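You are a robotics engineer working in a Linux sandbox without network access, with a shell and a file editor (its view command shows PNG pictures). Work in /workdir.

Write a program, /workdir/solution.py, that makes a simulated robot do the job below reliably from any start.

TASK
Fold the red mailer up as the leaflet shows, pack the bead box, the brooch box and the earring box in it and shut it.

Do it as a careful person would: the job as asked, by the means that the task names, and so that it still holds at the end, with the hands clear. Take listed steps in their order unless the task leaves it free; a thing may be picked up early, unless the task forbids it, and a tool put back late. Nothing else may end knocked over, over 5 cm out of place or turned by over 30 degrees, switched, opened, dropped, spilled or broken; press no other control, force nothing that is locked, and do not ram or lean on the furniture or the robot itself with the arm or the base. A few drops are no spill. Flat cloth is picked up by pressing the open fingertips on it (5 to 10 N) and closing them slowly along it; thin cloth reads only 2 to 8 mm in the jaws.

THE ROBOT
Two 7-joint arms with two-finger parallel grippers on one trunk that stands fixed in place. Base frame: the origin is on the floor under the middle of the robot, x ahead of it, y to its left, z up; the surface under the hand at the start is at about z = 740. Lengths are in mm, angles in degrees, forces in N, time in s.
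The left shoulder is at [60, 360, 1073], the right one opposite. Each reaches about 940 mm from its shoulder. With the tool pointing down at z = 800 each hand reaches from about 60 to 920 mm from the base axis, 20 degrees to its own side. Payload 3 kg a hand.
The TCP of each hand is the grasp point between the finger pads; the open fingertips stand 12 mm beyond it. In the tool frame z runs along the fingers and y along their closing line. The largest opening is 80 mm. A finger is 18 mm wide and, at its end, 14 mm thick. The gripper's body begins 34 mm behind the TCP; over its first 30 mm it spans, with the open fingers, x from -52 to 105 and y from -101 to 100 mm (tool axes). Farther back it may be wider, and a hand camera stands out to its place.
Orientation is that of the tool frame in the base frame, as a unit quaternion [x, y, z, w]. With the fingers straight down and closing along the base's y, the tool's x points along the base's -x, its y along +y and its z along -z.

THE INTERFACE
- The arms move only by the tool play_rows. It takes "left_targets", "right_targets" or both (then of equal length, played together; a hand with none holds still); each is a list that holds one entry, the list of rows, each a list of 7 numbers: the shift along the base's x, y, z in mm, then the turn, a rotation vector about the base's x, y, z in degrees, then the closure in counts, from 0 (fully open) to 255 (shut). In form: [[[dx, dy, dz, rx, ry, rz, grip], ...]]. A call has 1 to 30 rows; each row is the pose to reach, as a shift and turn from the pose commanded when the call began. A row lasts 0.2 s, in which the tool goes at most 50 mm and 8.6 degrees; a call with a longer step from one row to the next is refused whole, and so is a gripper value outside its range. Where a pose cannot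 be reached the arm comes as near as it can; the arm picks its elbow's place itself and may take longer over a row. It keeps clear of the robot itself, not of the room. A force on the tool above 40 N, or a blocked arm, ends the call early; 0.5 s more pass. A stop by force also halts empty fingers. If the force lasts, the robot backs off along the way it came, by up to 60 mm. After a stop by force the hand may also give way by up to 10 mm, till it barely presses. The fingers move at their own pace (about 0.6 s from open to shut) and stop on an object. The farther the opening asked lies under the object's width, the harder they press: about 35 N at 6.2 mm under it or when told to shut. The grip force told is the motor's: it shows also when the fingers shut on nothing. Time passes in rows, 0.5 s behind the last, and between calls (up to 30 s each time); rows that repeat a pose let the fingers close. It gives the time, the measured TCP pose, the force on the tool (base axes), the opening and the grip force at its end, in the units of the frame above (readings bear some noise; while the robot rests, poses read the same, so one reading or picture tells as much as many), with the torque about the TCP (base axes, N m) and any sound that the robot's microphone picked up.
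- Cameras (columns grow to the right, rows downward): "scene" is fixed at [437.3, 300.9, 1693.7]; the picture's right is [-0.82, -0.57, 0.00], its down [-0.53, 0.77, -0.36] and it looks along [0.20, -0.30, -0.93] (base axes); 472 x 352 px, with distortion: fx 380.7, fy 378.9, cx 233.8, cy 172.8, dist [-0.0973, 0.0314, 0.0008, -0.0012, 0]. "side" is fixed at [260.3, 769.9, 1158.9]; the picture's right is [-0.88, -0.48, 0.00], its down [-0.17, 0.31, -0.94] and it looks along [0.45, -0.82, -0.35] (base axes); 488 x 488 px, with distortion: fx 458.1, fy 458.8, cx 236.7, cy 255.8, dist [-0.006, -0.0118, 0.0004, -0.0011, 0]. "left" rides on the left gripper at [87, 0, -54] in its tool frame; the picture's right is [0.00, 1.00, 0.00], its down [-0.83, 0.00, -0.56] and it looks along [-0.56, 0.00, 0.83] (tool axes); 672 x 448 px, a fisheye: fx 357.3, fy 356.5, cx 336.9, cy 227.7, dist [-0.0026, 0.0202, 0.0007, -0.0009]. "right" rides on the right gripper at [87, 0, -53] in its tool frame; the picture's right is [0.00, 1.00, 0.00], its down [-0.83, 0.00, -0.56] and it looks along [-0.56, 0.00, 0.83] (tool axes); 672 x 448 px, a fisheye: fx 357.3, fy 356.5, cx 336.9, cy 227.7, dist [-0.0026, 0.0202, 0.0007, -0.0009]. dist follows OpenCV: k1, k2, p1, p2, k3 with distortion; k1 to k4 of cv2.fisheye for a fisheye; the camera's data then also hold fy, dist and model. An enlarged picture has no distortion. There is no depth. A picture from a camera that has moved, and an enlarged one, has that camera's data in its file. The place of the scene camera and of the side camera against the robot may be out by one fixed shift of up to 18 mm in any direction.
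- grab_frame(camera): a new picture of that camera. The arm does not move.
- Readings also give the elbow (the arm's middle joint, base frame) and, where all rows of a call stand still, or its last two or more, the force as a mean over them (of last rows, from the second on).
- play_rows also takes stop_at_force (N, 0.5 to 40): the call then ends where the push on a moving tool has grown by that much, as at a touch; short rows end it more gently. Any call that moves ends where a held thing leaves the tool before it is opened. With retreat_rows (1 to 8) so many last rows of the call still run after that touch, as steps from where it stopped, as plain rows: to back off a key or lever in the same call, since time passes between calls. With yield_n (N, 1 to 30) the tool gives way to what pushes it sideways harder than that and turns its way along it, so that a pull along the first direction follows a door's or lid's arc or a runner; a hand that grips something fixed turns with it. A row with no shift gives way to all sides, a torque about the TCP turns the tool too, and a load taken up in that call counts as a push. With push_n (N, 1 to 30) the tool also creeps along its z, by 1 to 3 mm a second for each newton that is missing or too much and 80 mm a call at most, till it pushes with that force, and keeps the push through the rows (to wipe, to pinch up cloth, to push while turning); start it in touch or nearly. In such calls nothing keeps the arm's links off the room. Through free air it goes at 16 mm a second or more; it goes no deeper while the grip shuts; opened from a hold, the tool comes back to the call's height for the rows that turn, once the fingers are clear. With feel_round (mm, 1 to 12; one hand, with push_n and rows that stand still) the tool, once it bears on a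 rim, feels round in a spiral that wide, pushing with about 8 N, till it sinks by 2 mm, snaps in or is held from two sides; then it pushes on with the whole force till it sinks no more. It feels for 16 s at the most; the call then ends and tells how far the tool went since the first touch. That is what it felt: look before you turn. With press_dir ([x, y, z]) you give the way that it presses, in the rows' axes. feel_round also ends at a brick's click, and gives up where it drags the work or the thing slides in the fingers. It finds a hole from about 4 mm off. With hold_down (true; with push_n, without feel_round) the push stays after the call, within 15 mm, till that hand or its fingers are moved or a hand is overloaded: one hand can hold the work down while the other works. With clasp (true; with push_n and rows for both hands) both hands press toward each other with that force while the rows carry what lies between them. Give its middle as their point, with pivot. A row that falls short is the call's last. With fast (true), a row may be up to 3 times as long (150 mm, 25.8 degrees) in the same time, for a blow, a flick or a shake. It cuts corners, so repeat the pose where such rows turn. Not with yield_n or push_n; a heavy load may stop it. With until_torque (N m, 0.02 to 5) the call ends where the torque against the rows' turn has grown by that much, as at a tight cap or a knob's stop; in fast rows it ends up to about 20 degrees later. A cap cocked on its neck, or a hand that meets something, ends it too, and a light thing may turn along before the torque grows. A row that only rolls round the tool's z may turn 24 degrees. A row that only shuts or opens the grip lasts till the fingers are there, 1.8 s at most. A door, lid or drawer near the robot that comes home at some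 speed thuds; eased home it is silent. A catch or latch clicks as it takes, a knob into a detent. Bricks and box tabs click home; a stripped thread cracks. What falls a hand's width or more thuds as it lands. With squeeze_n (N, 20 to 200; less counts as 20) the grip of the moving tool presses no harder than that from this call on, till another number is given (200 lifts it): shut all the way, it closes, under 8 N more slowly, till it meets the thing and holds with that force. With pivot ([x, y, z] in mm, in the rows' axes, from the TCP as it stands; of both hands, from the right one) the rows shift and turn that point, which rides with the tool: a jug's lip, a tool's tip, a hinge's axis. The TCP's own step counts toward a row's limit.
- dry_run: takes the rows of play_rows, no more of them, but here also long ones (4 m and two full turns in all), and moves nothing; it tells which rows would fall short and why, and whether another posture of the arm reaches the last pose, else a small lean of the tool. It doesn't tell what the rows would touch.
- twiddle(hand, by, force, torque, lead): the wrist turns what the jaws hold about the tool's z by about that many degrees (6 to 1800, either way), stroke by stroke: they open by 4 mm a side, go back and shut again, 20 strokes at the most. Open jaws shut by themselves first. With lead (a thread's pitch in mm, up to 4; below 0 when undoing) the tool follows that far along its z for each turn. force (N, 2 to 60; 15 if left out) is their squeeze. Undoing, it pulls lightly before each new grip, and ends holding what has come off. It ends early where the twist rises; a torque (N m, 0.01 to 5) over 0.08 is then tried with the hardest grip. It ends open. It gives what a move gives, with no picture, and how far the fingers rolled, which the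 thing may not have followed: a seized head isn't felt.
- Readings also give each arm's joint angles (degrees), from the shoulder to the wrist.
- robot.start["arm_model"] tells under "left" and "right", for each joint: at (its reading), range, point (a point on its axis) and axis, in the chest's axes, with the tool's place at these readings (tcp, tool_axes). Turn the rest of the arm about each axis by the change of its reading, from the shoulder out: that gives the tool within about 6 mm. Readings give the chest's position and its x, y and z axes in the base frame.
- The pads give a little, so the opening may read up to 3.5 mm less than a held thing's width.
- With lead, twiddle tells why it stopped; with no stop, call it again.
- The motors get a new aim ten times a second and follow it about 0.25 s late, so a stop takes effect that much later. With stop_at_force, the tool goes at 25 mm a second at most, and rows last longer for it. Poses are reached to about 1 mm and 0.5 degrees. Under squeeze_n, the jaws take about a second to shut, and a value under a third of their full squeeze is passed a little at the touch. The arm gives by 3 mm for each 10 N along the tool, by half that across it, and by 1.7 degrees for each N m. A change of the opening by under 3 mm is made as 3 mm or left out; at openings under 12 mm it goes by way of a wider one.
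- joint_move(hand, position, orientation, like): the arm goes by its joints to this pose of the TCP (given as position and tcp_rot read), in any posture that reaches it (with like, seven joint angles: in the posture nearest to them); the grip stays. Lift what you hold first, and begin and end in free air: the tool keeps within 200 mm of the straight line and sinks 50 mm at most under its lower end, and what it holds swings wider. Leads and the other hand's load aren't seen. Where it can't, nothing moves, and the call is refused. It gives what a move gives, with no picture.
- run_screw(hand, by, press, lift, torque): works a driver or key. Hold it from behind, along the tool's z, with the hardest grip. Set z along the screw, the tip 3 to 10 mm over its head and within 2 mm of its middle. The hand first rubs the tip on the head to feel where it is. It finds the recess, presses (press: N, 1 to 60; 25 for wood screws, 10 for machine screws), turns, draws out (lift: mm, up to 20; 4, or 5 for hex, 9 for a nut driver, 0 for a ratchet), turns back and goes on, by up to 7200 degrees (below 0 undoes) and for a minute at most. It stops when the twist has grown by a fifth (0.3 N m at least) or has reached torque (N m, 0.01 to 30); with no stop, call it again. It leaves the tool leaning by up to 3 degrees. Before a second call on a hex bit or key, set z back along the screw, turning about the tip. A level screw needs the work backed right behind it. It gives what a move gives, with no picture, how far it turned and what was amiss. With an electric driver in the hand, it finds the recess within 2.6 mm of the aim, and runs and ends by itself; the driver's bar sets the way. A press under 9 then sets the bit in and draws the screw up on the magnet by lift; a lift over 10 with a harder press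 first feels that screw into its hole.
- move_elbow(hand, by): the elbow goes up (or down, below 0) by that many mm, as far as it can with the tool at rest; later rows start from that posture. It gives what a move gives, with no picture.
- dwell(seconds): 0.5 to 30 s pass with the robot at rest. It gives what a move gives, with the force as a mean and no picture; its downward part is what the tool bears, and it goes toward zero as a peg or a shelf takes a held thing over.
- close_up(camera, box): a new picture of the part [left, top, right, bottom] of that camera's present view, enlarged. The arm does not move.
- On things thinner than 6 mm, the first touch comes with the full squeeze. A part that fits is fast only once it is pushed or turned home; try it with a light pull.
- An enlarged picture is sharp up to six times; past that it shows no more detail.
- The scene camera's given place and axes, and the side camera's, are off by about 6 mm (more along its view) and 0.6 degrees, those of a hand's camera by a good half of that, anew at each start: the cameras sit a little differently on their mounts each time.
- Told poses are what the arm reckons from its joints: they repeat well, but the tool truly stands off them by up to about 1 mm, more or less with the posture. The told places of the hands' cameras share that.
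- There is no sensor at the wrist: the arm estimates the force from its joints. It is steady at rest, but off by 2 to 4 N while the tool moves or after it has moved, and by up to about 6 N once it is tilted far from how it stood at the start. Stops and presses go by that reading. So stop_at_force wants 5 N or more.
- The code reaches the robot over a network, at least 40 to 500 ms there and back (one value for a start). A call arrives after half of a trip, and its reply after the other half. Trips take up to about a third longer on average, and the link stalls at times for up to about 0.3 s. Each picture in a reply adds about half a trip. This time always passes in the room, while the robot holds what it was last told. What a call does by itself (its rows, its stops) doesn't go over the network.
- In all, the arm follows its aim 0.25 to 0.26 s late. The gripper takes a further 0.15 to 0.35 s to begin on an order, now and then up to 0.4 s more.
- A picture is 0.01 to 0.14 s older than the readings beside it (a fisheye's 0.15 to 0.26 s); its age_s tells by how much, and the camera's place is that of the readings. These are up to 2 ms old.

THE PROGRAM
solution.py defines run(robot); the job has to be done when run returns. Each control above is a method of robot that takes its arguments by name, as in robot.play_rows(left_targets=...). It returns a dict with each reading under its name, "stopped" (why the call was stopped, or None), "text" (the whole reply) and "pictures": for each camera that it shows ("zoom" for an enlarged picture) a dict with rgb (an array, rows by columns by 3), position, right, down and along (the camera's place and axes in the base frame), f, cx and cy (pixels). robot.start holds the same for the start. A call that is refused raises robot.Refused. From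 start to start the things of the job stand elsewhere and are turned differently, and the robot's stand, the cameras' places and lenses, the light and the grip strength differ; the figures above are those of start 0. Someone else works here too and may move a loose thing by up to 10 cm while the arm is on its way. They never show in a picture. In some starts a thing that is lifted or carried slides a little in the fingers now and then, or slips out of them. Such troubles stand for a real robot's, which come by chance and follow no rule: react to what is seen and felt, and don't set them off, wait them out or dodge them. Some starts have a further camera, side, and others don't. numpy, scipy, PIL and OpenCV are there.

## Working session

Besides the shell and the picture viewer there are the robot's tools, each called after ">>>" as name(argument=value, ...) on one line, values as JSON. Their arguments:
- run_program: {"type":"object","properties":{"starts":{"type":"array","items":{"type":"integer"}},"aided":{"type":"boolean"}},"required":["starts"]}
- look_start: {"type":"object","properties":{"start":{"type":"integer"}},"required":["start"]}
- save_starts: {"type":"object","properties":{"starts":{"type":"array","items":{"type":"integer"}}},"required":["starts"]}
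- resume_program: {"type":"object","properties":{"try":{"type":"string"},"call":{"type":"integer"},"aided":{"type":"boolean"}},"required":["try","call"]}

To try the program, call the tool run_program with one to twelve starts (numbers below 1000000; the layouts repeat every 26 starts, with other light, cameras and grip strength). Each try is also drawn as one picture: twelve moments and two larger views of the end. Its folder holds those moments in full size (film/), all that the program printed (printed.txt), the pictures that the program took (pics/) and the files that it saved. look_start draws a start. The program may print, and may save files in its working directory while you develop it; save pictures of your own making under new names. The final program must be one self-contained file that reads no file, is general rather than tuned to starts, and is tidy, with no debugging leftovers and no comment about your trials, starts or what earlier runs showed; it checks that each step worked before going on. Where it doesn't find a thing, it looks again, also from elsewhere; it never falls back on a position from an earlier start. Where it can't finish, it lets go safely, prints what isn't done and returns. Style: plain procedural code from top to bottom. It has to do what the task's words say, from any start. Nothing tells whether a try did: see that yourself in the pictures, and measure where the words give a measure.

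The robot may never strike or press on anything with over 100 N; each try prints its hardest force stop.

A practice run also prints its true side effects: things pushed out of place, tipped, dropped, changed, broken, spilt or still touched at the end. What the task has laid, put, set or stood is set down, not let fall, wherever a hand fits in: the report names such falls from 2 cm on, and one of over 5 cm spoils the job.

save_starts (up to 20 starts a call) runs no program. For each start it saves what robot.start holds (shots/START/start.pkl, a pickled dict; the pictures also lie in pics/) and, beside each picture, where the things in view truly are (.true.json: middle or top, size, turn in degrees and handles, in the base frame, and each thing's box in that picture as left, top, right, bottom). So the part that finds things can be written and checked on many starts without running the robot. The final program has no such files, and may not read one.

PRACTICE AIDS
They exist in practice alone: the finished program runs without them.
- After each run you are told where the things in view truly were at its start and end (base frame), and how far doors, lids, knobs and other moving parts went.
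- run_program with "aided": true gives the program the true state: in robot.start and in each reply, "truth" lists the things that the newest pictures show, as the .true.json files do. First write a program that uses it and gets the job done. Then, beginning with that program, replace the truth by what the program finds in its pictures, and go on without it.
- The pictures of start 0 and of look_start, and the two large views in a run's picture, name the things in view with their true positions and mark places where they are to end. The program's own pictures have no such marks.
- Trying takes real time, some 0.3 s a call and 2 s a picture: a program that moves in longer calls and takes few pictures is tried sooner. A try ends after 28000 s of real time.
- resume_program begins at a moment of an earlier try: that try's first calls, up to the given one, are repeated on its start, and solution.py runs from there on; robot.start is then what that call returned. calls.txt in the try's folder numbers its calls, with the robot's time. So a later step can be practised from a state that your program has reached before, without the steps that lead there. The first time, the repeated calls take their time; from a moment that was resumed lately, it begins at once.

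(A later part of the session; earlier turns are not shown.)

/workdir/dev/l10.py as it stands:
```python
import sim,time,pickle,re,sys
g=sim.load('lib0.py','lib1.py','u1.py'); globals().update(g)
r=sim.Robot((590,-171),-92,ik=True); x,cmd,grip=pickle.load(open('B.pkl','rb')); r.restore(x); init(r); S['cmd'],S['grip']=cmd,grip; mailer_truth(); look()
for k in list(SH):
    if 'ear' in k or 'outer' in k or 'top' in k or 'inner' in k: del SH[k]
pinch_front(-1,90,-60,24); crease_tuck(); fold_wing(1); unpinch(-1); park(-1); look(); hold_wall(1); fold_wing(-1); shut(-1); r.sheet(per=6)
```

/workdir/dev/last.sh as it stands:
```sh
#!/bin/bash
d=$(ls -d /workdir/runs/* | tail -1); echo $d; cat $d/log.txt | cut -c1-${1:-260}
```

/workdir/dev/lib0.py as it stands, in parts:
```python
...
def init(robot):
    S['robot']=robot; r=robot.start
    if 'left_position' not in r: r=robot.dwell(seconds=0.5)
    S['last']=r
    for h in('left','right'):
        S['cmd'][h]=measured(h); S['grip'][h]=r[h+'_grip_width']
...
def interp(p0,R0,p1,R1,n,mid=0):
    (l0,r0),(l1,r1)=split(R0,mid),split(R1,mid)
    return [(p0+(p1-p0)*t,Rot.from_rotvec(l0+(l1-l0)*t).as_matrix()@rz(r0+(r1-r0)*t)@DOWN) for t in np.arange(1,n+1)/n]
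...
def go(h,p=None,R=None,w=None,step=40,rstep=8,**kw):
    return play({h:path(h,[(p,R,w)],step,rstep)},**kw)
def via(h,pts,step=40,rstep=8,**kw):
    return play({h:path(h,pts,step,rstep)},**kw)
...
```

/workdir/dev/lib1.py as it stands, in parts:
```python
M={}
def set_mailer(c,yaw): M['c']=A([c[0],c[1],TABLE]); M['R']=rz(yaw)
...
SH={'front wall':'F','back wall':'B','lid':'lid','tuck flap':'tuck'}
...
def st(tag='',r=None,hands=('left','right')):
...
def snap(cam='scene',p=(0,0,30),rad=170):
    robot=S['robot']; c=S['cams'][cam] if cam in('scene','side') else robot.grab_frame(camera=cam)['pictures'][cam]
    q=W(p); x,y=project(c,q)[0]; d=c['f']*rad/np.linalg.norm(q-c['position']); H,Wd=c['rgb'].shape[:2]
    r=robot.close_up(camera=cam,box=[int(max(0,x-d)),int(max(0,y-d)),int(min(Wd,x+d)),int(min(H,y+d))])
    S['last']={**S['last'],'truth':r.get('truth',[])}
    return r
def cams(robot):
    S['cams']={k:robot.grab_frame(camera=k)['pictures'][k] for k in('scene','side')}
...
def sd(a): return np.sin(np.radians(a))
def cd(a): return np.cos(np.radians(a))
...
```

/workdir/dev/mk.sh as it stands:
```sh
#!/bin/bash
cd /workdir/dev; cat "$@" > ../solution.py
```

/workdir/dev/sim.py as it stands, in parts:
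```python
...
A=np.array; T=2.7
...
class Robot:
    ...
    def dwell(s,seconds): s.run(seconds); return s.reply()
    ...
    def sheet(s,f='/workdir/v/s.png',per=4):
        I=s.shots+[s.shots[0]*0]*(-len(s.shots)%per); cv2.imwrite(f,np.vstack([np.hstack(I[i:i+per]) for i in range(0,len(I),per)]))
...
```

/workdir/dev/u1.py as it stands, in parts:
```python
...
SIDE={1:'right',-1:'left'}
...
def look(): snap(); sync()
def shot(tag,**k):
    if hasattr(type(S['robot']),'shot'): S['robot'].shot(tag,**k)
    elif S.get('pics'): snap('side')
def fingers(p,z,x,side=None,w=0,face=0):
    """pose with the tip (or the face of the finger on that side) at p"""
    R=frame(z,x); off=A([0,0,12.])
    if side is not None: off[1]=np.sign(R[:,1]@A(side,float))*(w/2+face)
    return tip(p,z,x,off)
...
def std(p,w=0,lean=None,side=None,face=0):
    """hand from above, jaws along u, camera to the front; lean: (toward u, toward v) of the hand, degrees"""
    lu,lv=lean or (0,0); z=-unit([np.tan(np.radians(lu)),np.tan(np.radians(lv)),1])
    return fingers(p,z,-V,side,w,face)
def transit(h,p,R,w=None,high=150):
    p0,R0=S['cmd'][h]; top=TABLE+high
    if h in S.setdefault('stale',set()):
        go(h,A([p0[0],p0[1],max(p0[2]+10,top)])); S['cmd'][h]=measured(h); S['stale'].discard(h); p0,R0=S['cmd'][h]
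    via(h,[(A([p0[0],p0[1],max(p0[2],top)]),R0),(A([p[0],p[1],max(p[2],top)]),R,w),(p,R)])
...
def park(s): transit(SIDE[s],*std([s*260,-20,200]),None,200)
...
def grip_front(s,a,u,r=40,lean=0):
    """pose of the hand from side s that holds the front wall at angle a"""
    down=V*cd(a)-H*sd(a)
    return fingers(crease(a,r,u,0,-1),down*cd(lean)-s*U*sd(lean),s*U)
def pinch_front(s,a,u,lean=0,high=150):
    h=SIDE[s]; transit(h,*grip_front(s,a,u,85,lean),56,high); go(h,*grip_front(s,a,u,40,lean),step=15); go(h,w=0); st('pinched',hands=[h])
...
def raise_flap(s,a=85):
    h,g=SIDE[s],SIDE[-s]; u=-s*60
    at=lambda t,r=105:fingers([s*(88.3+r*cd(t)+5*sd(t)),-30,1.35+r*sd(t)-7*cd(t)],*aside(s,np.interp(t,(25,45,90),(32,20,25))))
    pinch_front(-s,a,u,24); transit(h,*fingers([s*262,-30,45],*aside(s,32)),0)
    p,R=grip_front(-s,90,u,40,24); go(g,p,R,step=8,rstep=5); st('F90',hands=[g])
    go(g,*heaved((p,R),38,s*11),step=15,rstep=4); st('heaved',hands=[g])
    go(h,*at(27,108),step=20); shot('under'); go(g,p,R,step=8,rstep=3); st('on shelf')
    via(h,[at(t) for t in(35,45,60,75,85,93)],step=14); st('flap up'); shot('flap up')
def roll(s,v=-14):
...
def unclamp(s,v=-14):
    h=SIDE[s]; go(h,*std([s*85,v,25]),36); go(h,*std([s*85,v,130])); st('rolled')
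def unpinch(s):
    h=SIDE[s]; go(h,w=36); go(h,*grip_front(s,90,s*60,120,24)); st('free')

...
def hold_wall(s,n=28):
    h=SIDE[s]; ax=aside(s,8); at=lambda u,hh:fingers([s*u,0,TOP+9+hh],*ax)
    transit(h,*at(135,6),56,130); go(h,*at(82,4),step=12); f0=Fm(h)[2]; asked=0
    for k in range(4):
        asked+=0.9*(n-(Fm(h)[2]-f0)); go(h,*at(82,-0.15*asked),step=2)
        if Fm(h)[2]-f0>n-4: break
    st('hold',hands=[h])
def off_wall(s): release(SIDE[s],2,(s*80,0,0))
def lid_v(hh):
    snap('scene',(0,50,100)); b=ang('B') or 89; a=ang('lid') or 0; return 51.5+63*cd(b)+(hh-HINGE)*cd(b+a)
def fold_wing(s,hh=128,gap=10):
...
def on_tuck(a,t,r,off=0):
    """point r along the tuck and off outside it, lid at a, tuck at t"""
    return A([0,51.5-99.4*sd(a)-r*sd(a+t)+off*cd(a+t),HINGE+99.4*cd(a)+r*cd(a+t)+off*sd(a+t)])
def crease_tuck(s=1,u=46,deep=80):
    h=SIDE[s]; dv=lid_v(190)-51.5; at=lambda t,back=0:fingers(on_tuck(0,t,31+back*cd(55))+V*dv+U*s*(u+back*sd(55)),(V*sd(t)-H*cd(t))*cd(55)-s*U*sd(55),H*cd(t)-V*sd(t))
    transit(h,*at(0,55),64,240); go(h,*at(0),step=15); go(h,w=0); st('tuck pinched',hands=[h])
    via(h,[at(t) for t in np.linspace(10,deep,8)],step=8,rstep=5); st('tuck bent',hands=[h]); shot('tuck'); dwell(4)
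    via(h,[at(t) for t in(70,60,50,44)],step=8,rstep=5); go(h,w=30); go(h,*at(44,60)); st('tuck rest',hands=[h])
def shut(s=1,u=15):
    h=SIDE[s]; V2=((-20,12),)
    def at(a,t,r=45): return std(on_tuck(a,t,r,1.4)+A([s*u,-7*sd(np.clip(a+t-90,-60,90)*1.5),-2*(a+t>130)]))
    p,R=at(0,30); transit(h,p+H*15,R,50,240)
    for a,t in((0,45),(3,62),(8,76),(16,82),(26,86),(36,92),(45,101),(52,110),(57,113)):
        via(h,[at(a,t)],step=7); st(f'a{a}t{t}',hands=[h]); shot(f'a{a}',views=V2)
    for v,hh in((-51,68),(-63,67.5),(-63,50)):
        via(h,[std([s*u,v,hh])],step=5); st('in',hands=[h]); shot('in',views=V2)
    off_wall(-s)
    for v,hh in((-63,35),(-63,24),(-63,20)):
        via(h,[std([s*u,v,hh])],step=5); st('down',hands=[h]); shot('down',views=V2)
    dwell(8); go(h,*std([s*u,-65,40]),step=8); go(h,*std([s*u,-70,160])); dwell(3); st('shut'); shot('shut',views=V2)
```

```bash
cd /workdir/dev; python3 - <<'E'
s=open('u1.py').read()
i=s.index('def shut(')
s=s[:i]+'''def shut(s=1,u=15):
    h=SIDE[s]; V2=((-20,12),); dv=lid_v(164)-51.5
    def at(a,t,r=45):
        lean=np.interp(a,(30,52),(0,15))
        return std(on_tuck(a,t,r,1.4)+A([s*u,-7*sd(np.clip(a+t-90,-60,90)*1.5)+dv*max(0,1-a/15),-2*(a+t>130)]),0,(0,lean))
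    p,R=at(0,25); transit(h,p+H*15,R,50,240)
    for a,t in((0,45),(3,62),(8,76),(16,82),(26,86),(36,92),(45,101),(52,110),(57,113)):
        via(h,[at(a,t)],step=7); st(f'a{a}t{t}',hands=[h]); shot(f'a{a}',views=V2)
    for v,hh in((-54,71),(-72,70),(-76,52)):
        via(h,[std([s*u,v,hh],0,(0,16))],step=5); st('in',hands=[h]); shot('in',views=V2)
    off_wall(-s)
    for v,hh in((-77,40),(-77,32),(-77,28.5)):
        via(h,[std([s*u,v,hh],0,(0,16))],step=5); st('down',hands=[h]); shot('down',views=V2)
    dwell(4); go(h,*std([s*u,-77,40],0,(0,16)),step=8); snap(); st('eased'); go(h,*std([s*u,-80,130])); dwell(3); snap(); st('shut'); shot('shut',views=V2)
def leave_front(s):
    h=SIDE[s]; go(h,w=30); p,R=grip_front(s,90,s*60,74,24); via(h,[(p,R),(p+M['R']@A([s*30,-70,10]),R)]); st('free')
'''
open('u1.py','w').write(s)
s=open('l10.py').read()
s=s[:s.index('pinch_front(')]+"pinch_front(1,90,60,24); crease_tuck(-1); fold_wing(-1); leave_front(1); park(1); look(); hold_wall(-1); fold_wing(1); shut(1); r.sheet(per=6)\n"
open('l10.py','w').write(s)
E
python3 l10.py | cut -c1-190
```

```text
pinched t6 r:60,-52,41 F-0,-0,0 w3  M1,-0,1 y-91 F=90 B=85
tuck pinched t12 l:-46,69,195 F1,-1,-0 w3  M1,0,1 y-91 F=90 B=84 tuck=5
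tuck bent t18 l:-46,39,169 F1,-2,0 w3  M1,1,1 y-92 F=90 B=84 tuck=84
tuck rest t26 l:-95,24,211 F-0,-0,0 w30  M1,-0,1 y-91 F=90 B=84 tuck=46
  ! 33.2 hit {'lid/right body': 1.9, 'right lid wing/right body': 0.2}
wing t33 l:-80,36,128 F-4,-0,2 w0  M2,2,3 y-93 F=90 B=89 tuck=46 Lw=82
  ! 37.3 hit {'lid/right body': 1.6, 'right lid wing/right body': 1.1}
wing shut t37 l:-47,62,129 F-6,0,3 w11  M4,4,5 y-95 F=90 B=87 tuck=46 Lw=159
wing rest t48 l:-150,53,128 F-0,-0,0 w42  M0,-0,4 y-91 F=90 B=85 tuck=46 Lw=92
free t50 l:-150,53,128 F0,0,0 w42 r:90,-121,85 F0,-0,0 w30  M1,0,1 y-91 F=89 B=85 tuck=46 Lw=92
hold t59 l:-82,-0,74 F1,-0,27 w56  M-0,0,1 y-90 F=88 B=85 tuck=46 Lw=92
wing t69 r:80,33,128 F5,-1,2 w0  M-0,-0,5 y-91 F=88 B=91 tuck=46 Lw=92 Rw=78
wing shut t73 r:47,59,128 F5,-1,1 w11  M0,0,8 y-91 F=88 B=85 tuck=46 Lw=92 Rw=163
wing rest t84 r:150,49,128 F0,-0,0 w42  M1,1,4 y-90 F=88 B=84 tuck=46 Lw=92 Rw=94
a0t45 t90 r:15,41,197 F0,0,1 w50  M1,1,3 y-90 F=87 B=85 tuck=50 Lw=92 Rw=94
a3t62 t92 r:15,22,185 F1,-0,2 w50  M1,1,2 y-90 F=87 B=88 tuck=62 Lw=92 Rw=94
a8t76 t93 r:15,1,170 F2,0,3 w50  M1,1,2 y-90 F=87 B=91 lid=9 tuck=73 Lw=92 Rw=94
a16t82 t94 r:16,-22,156 F3,0,4 w50  M0,1,2 y-90 F=87 B=91 lid=22 tuck=70 Lw=92 Rw=94
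a26t86 t95 r:16,-38,140 F4,-2,5 w50  M0,1,2 y-90 F=87 B=91 lid=33 tuck=74 Lw=92 Rw=94
a36t92 t97 r:16,-50,120 F4,-4,5 w50  M0,1,2 y-90 F=87 B=91 lid=45 tuck=81 Lw=92 Rw=94
a45t101 t98 r:15,-53,97 F3,-5,4 w50  M0,1,2 y-90 F=87 B=84 lid=66 tuck=78 Lw=92 Rw=94
a52t110 t99 r:16,-51,83 F5,-16,9 w50  M-0,2,1 y-89 F=91 B=83 lid=73 tuck=85 Lw=92 Rw=94
a57t113 t100 r:16,-50,76 F4,-23,16 w50  M-1,6,1 y-88 F=91 B=83 lid=78 tuck=79 Lw=92 Rw=94
in t101 r:15,-55,71 F2,-5,2 w50  M-1,6,1 y-88 F=90 B=83 lid=82 tuck=71 Lw=92 Rw=94
in t102 r:15,-72,70 F1,-1,1 w50  M-1,6,1 y-88 F=89 B=83 lid=77 tuck=61 Lw=92 Rw=94
in t104 r:15,-76,52 F0,-2,1 w50  M-1,6,1 y-88 F=88 B=91 lid=75 tuck=70 Lw=92 Rw=94
down t107 r:15,-77,40 F0,-0,1 w50  M-2,11,2 y-88 F=88 B=91 lid=82 tuck=59 Lw=92 Rw=94
  ! 107.7 hit {'lid/right body': 1.5, 'lid/right blk': 0.4}
down t108 r:15,-77,33 F-0,-1,3 w50  M-2,11,4 y-88 F=91 B=91 lid=85 tuck=58 Lw=92 Rw=94
  ! 108.4 hit {'lid/right body': 2.8, 'lid/right blk': 6.2}
down t108 r:15,-76,32 F-0,1,12 w50  M-2,11,4 y-88 F=91 B=91 lid=86 tuck=59 Lw=92 Rw=94
eased t113 l:-162,1,76 F0,-0,-0 w56 r:15,-77,40 F-0,-0,1 w50  M-2,12,1 y-88 F=89 B=91 lid=83 tuck=58 Lw=92 Rw=94
shut t117 l:-162,1,76 F-0,0,-0 w56 r:15,-80,130 F-0,-0,0 w50  M-2,13,1 y-88 F=89 B=91 lid=50 tuck=47 Lw=92 Rw=94
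```

```bash
cd /workdir/dev; python3 - <<'E'
s=open('u1.py').read()
i=s.index('def shut('); j=s.index('def leave_front')
s=s[:i]+'''def shut(s=1,u=0):
    h=SIDE[s]; V2=((-20,12),); dv=lid_v(164)-51.5; hinge=A([0,51.5,HINGE])
    def span(P,lean,w):
        j=V*cd(lean)+H*sd(lean); return (*fingers(P+j*w/2+U*s*u,V*sd(lean)-H*cd(lean),s*U),w)
    def at(a,t,lean,gap=0,r=35):
        P=on_tuck(a,t,r,1.4); n=V*cd(a)+H*sd(a)
        return span(P,lean,(1.4+gap-(P-hinge)@n)/cd(a-lean))
    transit(h,*span(A([0,20+dv,222]),0,50)[:2],50,240)
    seq=[span(A([0,20+dv,195]),0,50),span(A([0,19+dv*0.7,175]),0,50),at(3,95,0,14),at(6,110,0,8),at(15,115,4,2),at(30,115,10),at(45,115,16),at(55,114,20),at(63,112,20)]
    for k,q in enumerate(seq): via(h,[q],step=7); snap(); st(f'k{k}',hands=[h]); shot(f'k{k}',views=V2)
    def lid_at(a,rl,low,w):
        Q=hinge+rl*(H*cd(a)-V*sd(a))+1.4*(V*cd(a)+H*sd(a)); lean=np.degrees(np.arcsin((Q[2]-low)/w))
        return span(Q-w*(V*cd(lean)+H*sd(lean)),lean,w)
    for q in(lid_at(67,53,72,60),lid_at(75,55,70,62),lid_at(83,58,68,62)):
        via(h,[q],step=5); snap(); st('in',hands=[h]); shot('in',views=V2)
    off_wall(-s)
    for hh in(67,65):
        via(h,[span(A([0,-66,hh]),0,62)],step=3); snap(); st('down',hands=[h]); shot('down',views=V2)
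    dwell(4); via(h,[span(A([0,-66,72]),0,62)],step=3); snap(); st('eased'); via(h,[span(A([0,-66,150]),0,62)]); dwell(3); snap(); st('shut'); shot('shut',views=V2)
'''+s[j:]
open('u1.py','w').write(s)
E
python3 l10.py | tail -19| cut -c1-190
```

```text
k0 t93 r:0,59,196 F2,-2,3 w50  M1,1,4 y-90 F=87 B=84 lid=-4 tuck=67 Lw=92 Rw=94
k1 t94 r:0,53,176 F2,-3,4 w50  M1,1,4 y-90 F=87 B=83 lid=-5 tuck=90 Lw=92 Rw=94
k2 t95 r:2,37,166 F10,-0,18 w50  M0,2,3 y-90 F=87 B=83 lid=5 tuck=93 Lw=92 Rw=94
  ! 96.2 force right row 1 [ -2. -25.  46.]
k3 t96 r:3,30,165 F-1,-1,6 w43  M0,2,1 y-90 F=87 B=87 lid=5 tuck=88 Lw=92 Rw=94
  ! 97.5 force right row 3 [-11. -19.  51.]
k4 t98 r:3,17,161 F0,-0,6 w38  M1,2,1 y-88 F=87 B=83 lid=20 tuck=80 Lw=92 Rw=94
  ! 98.8 force right row 3 [-18. -21.  41.]
k5 t99 r:4,1,151 F1,-2,7 w36  M2,6,1 y-86 F=87 B=83 lid=34 tuck=71 Lw=97 Rw=94
k6 t101 r:0,-14,107 F3,-2,5 w39  M-3,36,2 y-88 F=87 B=83 lid=68 tuck=51 Lw=110 Rw=94
k7 t102 r:0,-18,93 F2,-0,4 w41  M-0,46,2 y-92 F=87 B=91 lid=68 tuck=50 Lw=96 Rw=94
k8 t103 r:0,-19,82 F1,-1,3 w47  M0,50,1 y-92 F=87 B=91 lid=74 tuck=50 Lw=93 Rw=94
in t104 r:-0,-25,78 F1,0,2 w60  M0,53,2 y-91 F=87 B=91 lid=77 tuck=50 Lw=92 Rw=94
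in t104 r:-0,-31,74 F0,0,2 w62  M0,53,4 y-91 F=87 B=91 lid=81 tuck=50 Lw=92 Rw=94
in t105 r:-0,-36,70 F-0,4,6 w63  M1,52,5 y-92 F=87 B=91 lid=85 tuck=43 Lw=92 Rw=94
down t109 r:-0,-34,69 F0,0,15 w62  M1,52,4 y-92 F=86 B=91 lid=86 tuck=26 Lw=92 Rw=94
down t109 r:-0,-34,68 F0,1,19 w62  M1,52,4 y-92 F=86 B=91 lid=87 tuck=20 Lw=92 Rw=94
eased t114 l:-155,2,86 F0,0,-0 w56 r:-0,-34,71 F-0,0,5 w62  M1,52,4 y-92 F=89 B=91 lid=86 tuck=46 Lw=92 Rw=94
shut t118 l:-155,2,86 F0,0,-0 w56 r:-0,-35,148 F0,-0,0 w62  M0,53,1 y-92 F=89 B=89 lid=51 tuck=50 Lw=92 Rw=94
```

View /workdir/v/s.png

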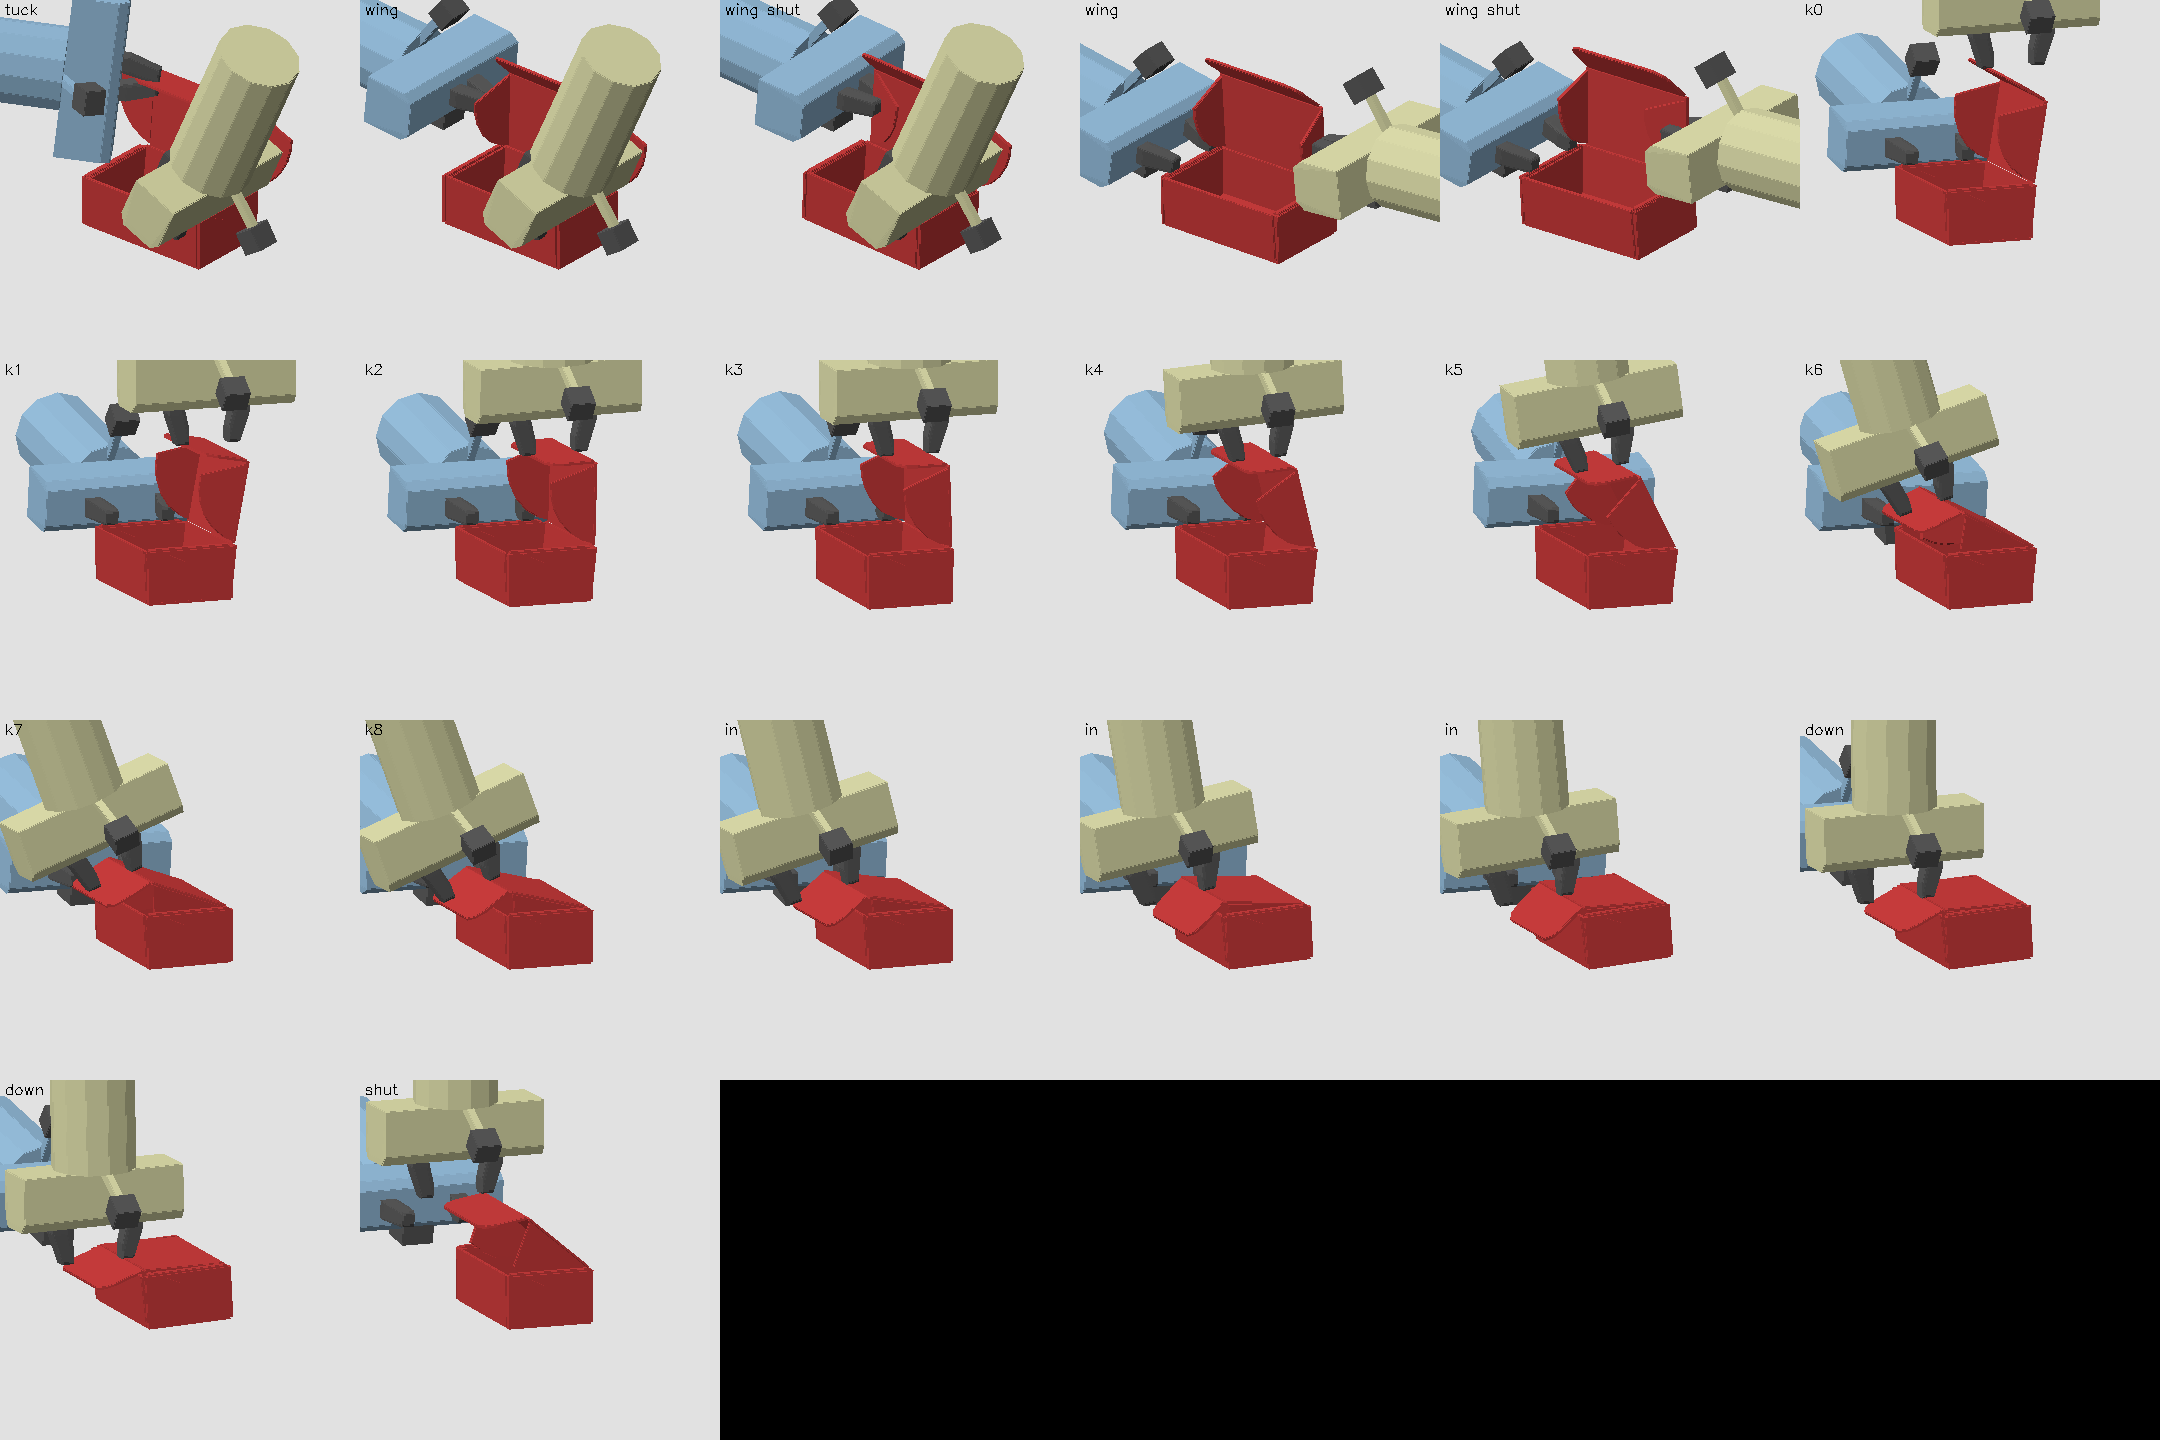

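```bash
cd /workdir/dev; python3 - <<'E'
s=open('u1.py').read()
s=s.replace("transit(h,*span(A([0,20+dv,222]),0,50)[:2],50,240)","transit(h,*span(A([0,31+dv,222]),0,64)[:2],64,240)")
s=s.replace("[span(A([0,20+dv,195]),0,50),span(A([0,19+dv*0.7,175]),0,50),at(3,95,0,14),at(6,110,0,8)","[span(A([0,v+dv*k,hh]),0,64) for v,k,hh in((31,1,198),(20.5,1,181),(17.5,0.9,165),(18,0.7,155))]+[at(5,112,0,12)")
open('u1.py','w').write(s)
E
python3 l10.py | tail -18| cut -c1-190
```

```text
wing rest t84 r:150,49,128 F0,-0,0 w42  M1,1,4 y-90 F=88 B=84 tuck=46 Lw=92 Rw=94
k0 t93 r:0,77,198 F0,0,1 w64  M1,1,3 y-90 F=87 B=84 tuck=51 Lw=92 Rw=94
k1 t94 r:0,67,182 F1,-1,3 w64  M1,1,2 y-90 F=87 B=84 tuck=71 Lw=92 Rw=94
k2 t95 r:0,62,166 F2,-1,4 w64  M1,1,2 y-90 F=87 B=84 lid=4 tuck=90 Lw=92 Rw=94
k3 t96 r:1,60,157 F3,-1,6 w64  M1,1,2 y-90 F=87 B=84 lid=6 tuck=105 Lw=92 Rw=94
k4 t97 r:1,34,151 F3,-1,6 w47  M0,1,2 y-90 F=87 B=91 lid=6 tuck=109 Lw=92 Rw=94
k5 t98 r:1,16,142 F4,-1,7 w36  M0,1,1 y-90 F=87 B=91 lid=15 tuck=112 Lw=92 Rw=94
k6 t100 r:0,-2,128 F3,-2,6 w36  M0,1,1 y-90 F=87 B=91 lid=30 tuck=112 Lw=92 Rw=94
k7 t101 r:0,-14,109 F3,-4,5 w39  M0,2,1 y-90 F=87 B=91 lid=44 tuck=112 Lw=92 Rw=94
k8 t102 r:0,-19,96 F3,-4,4 w42  M-0,2,1 y-90 F=87 B=90 lid=55 tuck=109 Lw=92 Rw=94
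k9 t103 r:0,-20,84 F3,-4,3 w47  M-0,2,1 y-90 F=87 B=90 lid=63 tuck=107 Lw=92 Rw=94
in t104 r:0,-25,81 F1,3,6 w60  M-0,2,1 y-90 F=84 B=91 lid=64 tuck=100 Lw=92 Rw=94
in t105 r:0,-31,76 F2,4,5 w63  M0,1,1 y-90 F=84 B=91 lid=72 tuck=99 Lw=92 Rw=94
in t106 r:0,-36,72 F2,3,4 w62  M0,0,1 y-90 F=84 B=91 lid=80 tuck=95 Lw=92 Rw=94
down t109 r:-0,-35,68 F-2,-1,3 w62  M-1,2,1 y-90 F=84 B=91 lid=87 tuck=91 Lw=92 Rw=94
down t110 r:-0,-35,66 F-2,-0,3 w62  M-1,3,1 y-90 F=84 B=91 lid=89 tuck=90 Lw=92 Rw=94
eased t115 l:-162,-0,76 F-0,-0,-0 w56 r:-0,-35,72 F0,0,0 w62  M-1,3,1 y-90 F=84 B=91 lid=88 tuck=90 Lw=92 Rw=94
shut t118 l:-162,-0,76 F0,-0,-0 w56 r:-0,-35,150 F-0,-0,0 w62  M-1,3,1 y-90 F=84 B=91 lid=88 tuck=90 Lw=92 Rw=94
```

```bash
cd /workdir; tail -3 runs/024_start9/calls.txt; cd dev; cat > e8.py <<'E'
def run(robot):
    init(robot); cams(robot); set_mailer((588,-170),-92); look()
    raise_flap(-1); roll(-1); snap('side'); unclamp(-1); park(-1); unpinch(1); park(1); look(); st('walls done')
    for k in list(SH):
        if 'ear' in k or 'outer' in k or 'top' in k or 'inner' in k: del SH[k]
    pinch_front(1,90,60,24); crease_tuck(-1); fold_wing(-1); leave_front(1); park(1); park(-1); look(); st('half'); hold_wall(-1); fold_wing(1); shut(1); park(1); park(-1); look(); st('end')
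E
./mk.sh lib0.py lib1.py u1.py e8.py
```

```text
170 346.1 s play_rows
171 350.2 s play_rows
172 350.3 s close_up
```

>>> resume_program(try="024_start9", call=172, aided=true)

```text
start 9: the program ran to its end; ended at 587 s after 119 calls; force stops 12, the hardest at 47 N; side effects: none; picture: runs/025_start9/film.png
truly, at the start (base frame, mm): red mailer middle [593.0, -130.0, 741.0], turned -87.0 degrees; bead box middle [564.0, 173.0, 754.0], turned 173.0 degrees; red mailer inside top [597.0, -130.0, 743.0], turned -87.0 degrees; brooch box middle [580.0, 250.0, 754.0], turned 168.0 degrees; earring box middle [596.0, 326.0, 754.0], turned 164.0 degrees; red mailer right back ear middle [680.0, -234.0, 741.0], turned to 0.0 degrees (shut 90.0, open 0.0); red mailer right outer wall middle [599.0, -250.0, 741.0], turned to -0.0 degrees (shut 90.0, open 0.0); red mailer back wall middle [677.0, -126.0, 741.0], turned to -0.0 degrees (shut 90.0, open 0.0); red mailer right wall top middle [601.0, -285.0, 741.0], turned to -0.0 degrees (shut 90.0, open 0.0); red mailer right inner wall middle [603.0, -319.0, 741.0], turned to -0.0 degrees (shut 90.0, open 0.0); red mailer right lid wing middle [762.0, -222.0, 741.0], turned to 0.0 degrees (shut 90.0, open 0.0); red mailer right front ear middle [517.0, -242.0, 741.0], turned to -0.0 degrees (shut 90.0, open 0.0); red mailer lid middle [758.0, -122.0, 741.0], turned to -0.0 degrees (shut 90.0, open 0.0); red mailer front wall middle [511.0, -134.0, 741.0], turned to 0.0 degrees (shut 90.0, open 0.0); red mailer left back ear middle [670.0, -19.0, 741.0], turned to 0.0 degrees (shut 90.0, open 0.0); red mailer left outer wall middle [588.0, -10.0, 741.0], turned to -0.0 degrees (shut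 90.0, open 0.0)
truly, at the end (base frame, mm): red mailer middle [541.0, -176.0, 741.0], turned -93.0 degrees; bead box middle [564.0, 173.0, 754.0], turned 173.0 degrees; red mailer inside top [545.0, -176.0, 743.0], turned -93.0 degrees; brooch box middle [580.0, 250.0, 754.0], turned 168.0 degrees; earring box middle [596.0, 326.0, 754.0], turned 164.0 degrees; red mailer right lid wing middle [566.0, -249.0, 854.0], turned to 102.2 degrees (shut 90.0, open 0.0); red mailer left wall top middle [548.0, -43.0, 789.0], turned to 49.1 degrees (shut 90.0, open 0.0); red mailer left lid wing middle [573.0, -104.0, 854.0], turned to 98.6 degrees (shut 90.0, open 0.0); red mailer right wall top middle [537.0, -261.0, 805.0], turned to 84.3 degrees (shut 90.0, open 0.0); red mailer left inner wall middle [546.0, -72.0, 800.0], turned to 72.8 degrees (shut 90.0, open 0.0); red mailer right outer wall middle [537.0, -264.0, 773.0], turned to 89.6 degrees (shut 90.0, open 0.0); red mailer right back ear middle [566.0, -262.0, 772.0], turned to 89.4 degrees (shut 90.0, open 0.0); red mailer right inner wall middle [537.0, -257.0, 775.0], turned to 95.0 degrees (shut 90.0, open 0.0); red mailer left outer wall middle [547.0, -65.0, 764.0], turned to 44.0 degrees (shut 90.0, open 0.0); red mailer right front ear middle [508.0, -259.0, 772.0], turned to 89.4 degrees (shut 90.0, open 0.0); red mailer tuck flap middle [587.0, -178.0, 932.0], turned to 8.9 degrees (shut 90.0, open 0.0)
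truly, parts that move: red mailer right back ear turns from 90 (shut) to 0 (open) degrees: 0 at the start, 0 to 90.2 on the way, 89.4 at the end; red mailer right outer wall turns from 90 (shut) to 0 (open) degrees: -0 at the start, -0 to 90.4 on the way, 89.6 at the end; red mailer back wall turns from 90 (shut) to 0 (open) degrees: -0 at the start, -0 to 90 on the way, 90 at the end; red mailer right wall top turns from 90 (shut) to 0 (open) degrees: -0 at the start, -0.5 to 88.1 on the way, 84.3 at the end; red mailer right inner wall turns from 90 (shut) to 0 (open) degrees: -0 at the start, -0 to 95.6 on the way, 95 at the end; red mailer right lid wing turns from 90 (shut) to 0 (open) degrees: 0 at the start, -0.2 to 171.7 on the way, 102.2 at the end; red mailer right front ear turns from 90 (shut) to 0 (open) degrees: -0 at the start, -0 to 90.1 on the way, 89.4 at the end; red mailer lid turns from 90 (shut) to 0 (open) degrees: -0 at the start, -11.6 to 8.9 on the way, 0.4 at the end
```

```bash
cd /workdir/dev; ./last.sh 200
```

```text
/workdir/runs/025_start9
pinched t358 r:60,-55,42 F-1,1,1 w3  M0,-0,6 y-92 F=89 B=89 Lfe=79 Lbe=76 Rfe=89 Rbe=89 Ro=90 Rt=85 Ri=94
F90 t364 r:60,-51,42 F-1,-1,2 w3  M-0,1,2 y-92 F=90 B=89 Rfe=89 Rbe=89 Ro=90 Rt=85 Ri=94
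heaved t365 r:66,-51,67 F0,0,-1 w3  M0,-0,40 y-92 F=90 B=89 Rfe=89 Rbe=89 Ro=90 Rt=85 Ri=94
on shelf t369 l:-188,-30,44 F-2,-1,-4 w0 r:60,-51,43 F-1,0,3 w3  M-1,1,5 y-92 F=90 B=89 Lfe=79 Lo=18 Lt=8 Li=6 Rfe=89 Rbe=89 Ro=90 Rt=85 Ri=95
flap up t372 l:-89,-30,106 F-6,-0,-3 w0 r:61,-51,43 F2,2,-0 w3  M-0,2,5 y-93 F=90 Lfe=89 Lo=86 Lt=6 Li=6 Rfe=89 Rbe=89 Ro=90 Rt=85 Ri=95
flap rest t380 l:-215,-31,107 F-0,-1,-2 w0  M-2,-0,5 y-92 F=90 B=88 Rfe=89 Rbe=89 Ro=90 Rt=85 Ri=95
roll t386 l:-176,-14,65 F-1,-0,-2 w0  M-2,-0,5 y-92 F=90 Lfe=86 Lbe=84 Lo=46 Rfe=89 Rbe=89 Ro=90 Rt=85 Ri=95
roll t387 l:-144,-14,79 F-3,-1,-2 w10  M-2,-0,5 y-92 F=90 Lfe=87 Lbe=86 Lo=63 Rfe=89 Rbe=89 Ro=90 Rt=85 Ri=95
roll t388 l:-126,-14,80 F-3,-0,-2 w30  M-2,-0,5 y-92 F=90 Lfe=89 Lbe=88 Lo=79 Rfe=89 Ro=90 Rt=85 Ri=95
roll t390 l:-115,-14,75 F-4,-1,-1 w50  M-2,-0,5 y-92 F=90 Lfe=90 Lbe=90 Lo=90 Rfe=89 Ro=90 Rt=85 Ri=95
roll t392 l:-97,-14,67 F-5,-1,-1 w55  M-1,-0,5 y-92 F=90 Lfe=90 Lbe=90 Lo=90 Lt=27 Li=13 Rfe=89 Ro=90 Rt=85 Ri=95
roll t393 l:-77,-14,69 F-4,-2,-1 w52  M-1,1,5 y-92 F=90 Lfe=90 Lbe=90 Lo=90 Lt=52 Li=10 Rfe=89 Ro=90 Rt=85 Ri=95
roll t395 l:-71,-15,61 F-2,-1,1 w49  M-1,-0,4 y-92 F=90 Lfe=90 Lbe=90 Lo=90 Lt=74 Li=10 Rfe=89 Rbe=89 Ro=90 Rt=85 Ri=95
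roll t397 l:-69,-14,54 F-1,-1,0 w46  M-1,-0,4 y-92 F=90 Lfe=90 Lbe=90 Lo=90 Lt=94 Li=9 Rfe=89 Rbe=89 Ro=90 Rt=85 Ri=95
roll t399 l:-69,-14,47 F0,-1,2 w43  M0,-0,2 y-92 F=90 Lfe=90 Lbe=90 Lo=90 Lt=100 Li=19 Rfe=89 Rbe=89 Ro=90 Rt=85 Ri=95
roll t401 l:-71,-15,25 F2,-0,1 w40  M0,-0,2 y-92 F=90 Lfe=90 Lbe=90 Lo=90 Lt=99 Li=44 Rfe=89 Rbe=89 Ro=90 Rt=85 Ri=95
w30 t402 l:-76,-14,24 F2,-0,-1 w30  M0,-0,3 y-92 F=90 Lfe=90 Lbe=90 Lo=90 Lt=99 Li=54 Rfe=89 Rbe=89 Ro=90 Rt=85 Ri=95
w22 t403 l:-79,-14,23 F1,-0,0 w23  M0,-0,2 y-92 F=90 Lfe=89 Lbe=89 Lo=89 Lt=97 Li=65 Rfe=89 Rbe=89 Ro=90 Rt=85 Ri=95
w16 t404 l:-82,-14,25 F2,-1,1 w20  M-1,-0,2 y-92 F=90 Lfe=89 Lbe=89 Lo=89 Lt=87 Li=78 Rfe=89 Rbe=89 Ro=90 Rt=85 Ri=95
w12 t406 l:-84,-14,25 F3,-2,3 w13  M0,-0,2 y-92 F=90 Lfe=89 Lbe=89 Lo=90 Lt=71 Li=103 Rfe=89 Rbe=89 Ro=90 Rt=85 Ri=95
w6 t407 l:-87,-14,25 F3,-1,2 w9  M-1,-0,2 y-92 F=90 Lfe=90 Lbe=90 Lo=90 Lt=70 Li=110 Rfe=89 Rbe=89 Ro=90 Rt=85 Ri=94
rolled t411 l:-85,-14,130 F-0,-1,-2 w36 r:60,-51,42 F-1,0,-0 w3  M0,-0,2 y-92 F=90 Lfe=90 Lo=90 Lt=70 Li=108 Rfe=89 Rbe=89 Ro=90 Rt=85 Ri=94
  ! 411.8 left hand out of reach, approached as far as the arm can: row 1 (row 1: the arm would meet the other arm; short by 21.0 mm and 0.0 degrees)
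  ! off left 185.7
free t414 l:-85,-14,138 F0,-0,-0 w36 r:61,-51,121 F0,1,-1 w36  M1,1,1 y-92 Lo=90 Lt=70 Li=108 Rfe=89 Ro=90 Rt=85 Ri=94
walls done t418 l:-86,-15,138 F1,-2,-3 w36 r:259,-19,201 F-2,0,1 w36  M-0,0,1 y-92 F=90 B=88 Lfe=90 Lbe=90 Lo=90 Lt=70 Li=108 Rt=85
pinched t425 r:60,-51,42 F-1,0,2 w3  M1,0,2 y-92 F=90
  ! 426.5 left hand out of reach, approached as far as the arm can: row 1 (row 1: the arm would meet the other arm; short by 28.0 mm and 0.0 degrees)
  ! off left 107.3
tuck pinched t432 l:-46,54,195 F-2,-1,-3 w0  M1,0,2 y-92 F=90 B=87
tuck bent t438 l:-46,24,169 F-2,-1,-2 w0  M1,0,2 y-92 F=90 B=88
tuck rest t448 l:-95,9,210 F-1,0,-2 w30  M1,-1,2 y-92 F=90 B=88
wing t456 l:-78,28,128 F-5,-2,-3 w0  M2,0,2 y-93 F=90 Lw=90
wing shut t461 l:-45,53,128 F-3,-2,-4 w10  M1,1,2 y-93 F=90 Lw=168
wing rest t472 l:-150,44,129 F-1,-2,-2 w42  M1,0,2 y-92 F=90 B=88 Lw=102
free t475 l:-150,44,128 F-1,-1,-3 w42 r:90,-121,86 F-2,1,1 w30  M1,0,1 y-92 F=90 Lw=102
half t485 l:-261,-19,201 F0,0,-1 w42 r:259,-21,201 F-0,-0,0 w30  M-0,0,1 y-92 Lw=102
hold t497 l:-82,0,75 F-3,-3,16 w55  M-0,0,1 y-92 F=90 B=88 Lw=100
wing t508 r:79,27,129 F5,4,1 w0  M-0,0,2 y-92 Lw=100 Rw=90
wing shut t513 r:45,53,129 F3,2,1 w13  M1,2,2 y-91 Lw=100 Rw=163
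wing rest t524 r:150,43,129 F0,3,1 w42  M1,2,1 y-91 F=90 B=89 Lw=100 Rw=102
k0 t534 r:-0,66,199 F-2,1,0 w64  M1,2,1 y-91 F=90 B=89 Lw=100 Rw=102
k1 t536 r:-0,56,181 F-2,0,-0 w64  M1,2,1 y-91 F=90 B=89 Lw=100 Rw=102
k2 t538 r:-0,55,175 F1,-0,15 w64  M1,2,1 y-91 F=90 B=89 Lw=100 Rw=102
  ! off right 20.1
k3 t539 r:-0,57,175 F1,-1,31 w64  M1,2,1 y-91 F=90 B=89 Lw=100 Rw=102
  ! 540.1 stopped in row 3 (right hand): the force on the tool passed its limit at 44 N (the readings are from after the stop); the commanded pose is now the measured one
k4 t540 r:0,56,173 F-1,0,-0 w74  M2,2,1 y-91 F=90 B=89 tuck=16 Lw=100 Rw=102
  ! off right 22.8
k5 t543 r:0,22,163 F5,2,38 w40  M2,2,1 y-91 F=90 B=89 lid=9 tuck=32 Lw=101 Rw=102
  ! 544.5 stopped in row 2 (right hand): the force on the tool passed its limit at 45 N (the readings are from after the stop); the commanded pose is now the measured one
k6 t544 r:0,22,164 F-1,1,5 w49  M2,0,1 y-92 F=90 B=89 lid=7 tuck=31 Lw=101 Rw=102
  ! 546.6 stopped in row 6 (right hand): the force on the tool passed its limit at 46 N (the readings are from after the stop); the commanded pose is now the measured one
k7 t547 r:-1,16,166 F-2,1,11 w39  M3,-3,1 y-93 F=90 B=90 lid=7 tuck=29 Lw=102 Rw=102
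  ! 548.5 stopped in row 5 (right hand): the force on the tool passed its limit at 44 N (the readings are from after the stop); the commanded pose is now the measured one
k8 t548 r:-1,13,167 F-1,1,9 w39  M4,-6,1 y-95 F=90 B=90 lid=7 tuck=23 Lw=102 Rw=102
  ! 550.2 stopped in row 5 (right hand): the force on the tool passed its limit at 47 N (the readings are from after the stop); the commanded pose is now the measured one
k9 t550 r:-1,9,164 F-2,1,4 w56  M4,-9,1 y-96 F=90 B=90 tuck=29 Lw=100 Rw=102
  ! 552.4 stopped in row 7 (right hand): the force on the tool passed its limit at 46 N (the readings are from after the stop); the commanded pose is now the measured one
in t552 r:-2,5,164 F-2,0,3 w63  M4,-11,2 y-97 F=90 B=90 tuck=28 Lw=99 Rw=102
  ! 554.5 stopped in row 7 (right hand): the force on the tool passed its limit at 47 N (the readings are from after the stop); the commanded pose is now the measured one
in t554 r:-2,2,162 F-1,1,5 w74  M5,-11,1 y-97 F=90 B=90 lid=5 tuck=8 Lw=100 Rw=102
  ! 556.5 stopped in row 5 (right hand): the force on the tool passed its limit at 43 N (the readings are from after the stop); the commanded pose is now the measured one
in t556 r:-3,-1,162 F-2,1,0 w76  M5,-11,2 y-97 F=90 B=90 lid=5 tuck=9 Lw=100 Rw=102
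  ! 562.1 stopped in row 9 (right hand): the force on the tool passed its limit at 44 N (the readings are from after the stop); the commanded pose is now the measured one
down t562 r:-4,-3,162 F-2,1,-1 w76  M6,-15,2 y-95 B=90 lid=4 tuck=12 Lw=99 Rw=102
  ! 564.8 stopped in row 9 (right hand): the force on the tool passed its limit at 44 N (the readings are from after the stop); the commanded pose is now the measured one
down t565 r:-4,-3,165 F-2,-1,3 w76  M6,-29,4 y-93 B=90 tuck=22 Lw=98 Rw=102
  ! 572.2 stopped in row 9 (right hand): the force on the tool passed its limit at 44 N (the readings are from after the stop); the commanded pose is now the measured one
eased t572 l:-162,3,85 F-1,-1,-3 w55 r:-4,-3,164 F-1,-1,3 w76  M5,-29,4 y-93 B=90 tuck=25 Lw=98 Rw=102
  ! 573.9 stopped in row 3 (right hand): the force on the tool passed its limit at 45 N (the readings are from after the stop); the commanded pose is now the measured one
shut t578 l:-162,3,85 F-1,-1,-3 w55 r:-2,-24,173 F0,-0,8 w63  M6,-47,3 y-93 B=90 tuck=9 Lw=99 Rw=102
end t587 l:-266,24,209 F0,-1,-2 w55 r:254,31,198 F-3,-0,0 w62  M0,0,1 y-93 tuck=9 Lw=99 Rw=102
```

```bash
cd /workdir/runs/025_start9; ls film; awk '$2>400 && $2<452' calls.txt | tr '\n' ';'
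```

```text
00_262s.png
01_280s.png
02_313s.png
03_330s.png
04_351s.png
05_372s.png
06_414s.png
07_438s.png
08_495s.png
09_521s.png
10_581s.png
11_587s.png
197 400.6 s play_rows;198 401.7 s play_rows;199 402.8 s play_rows;200 403.9 s play_rows;201 405.7 s play_rows;202 407.3 s play_rows;203 407.4 s close_up;204 408.9 s play_rows;205 410.9 s play_rows;206 411.8 s play_rows;207 413.1 s play_rows;208 414.2 s play_rows;209 418.3 s play_rows;210 418.4 s close_up;211 422.6 s play_rows;212 423.9 s play_rows;213 425.4 s play_rows;214 425.5 s close_up;215 426.5 s play_rows;216 430.6 s play_rows;217 432.1 s play_rows;218 438.0 s play_rows;219 442.7 s dwell;220 445.6 s play_rows;221 446.9 s play_rows;222 448.0 s play_rows;223 448.2 s close_up;224 450.7 s play_rows;
```

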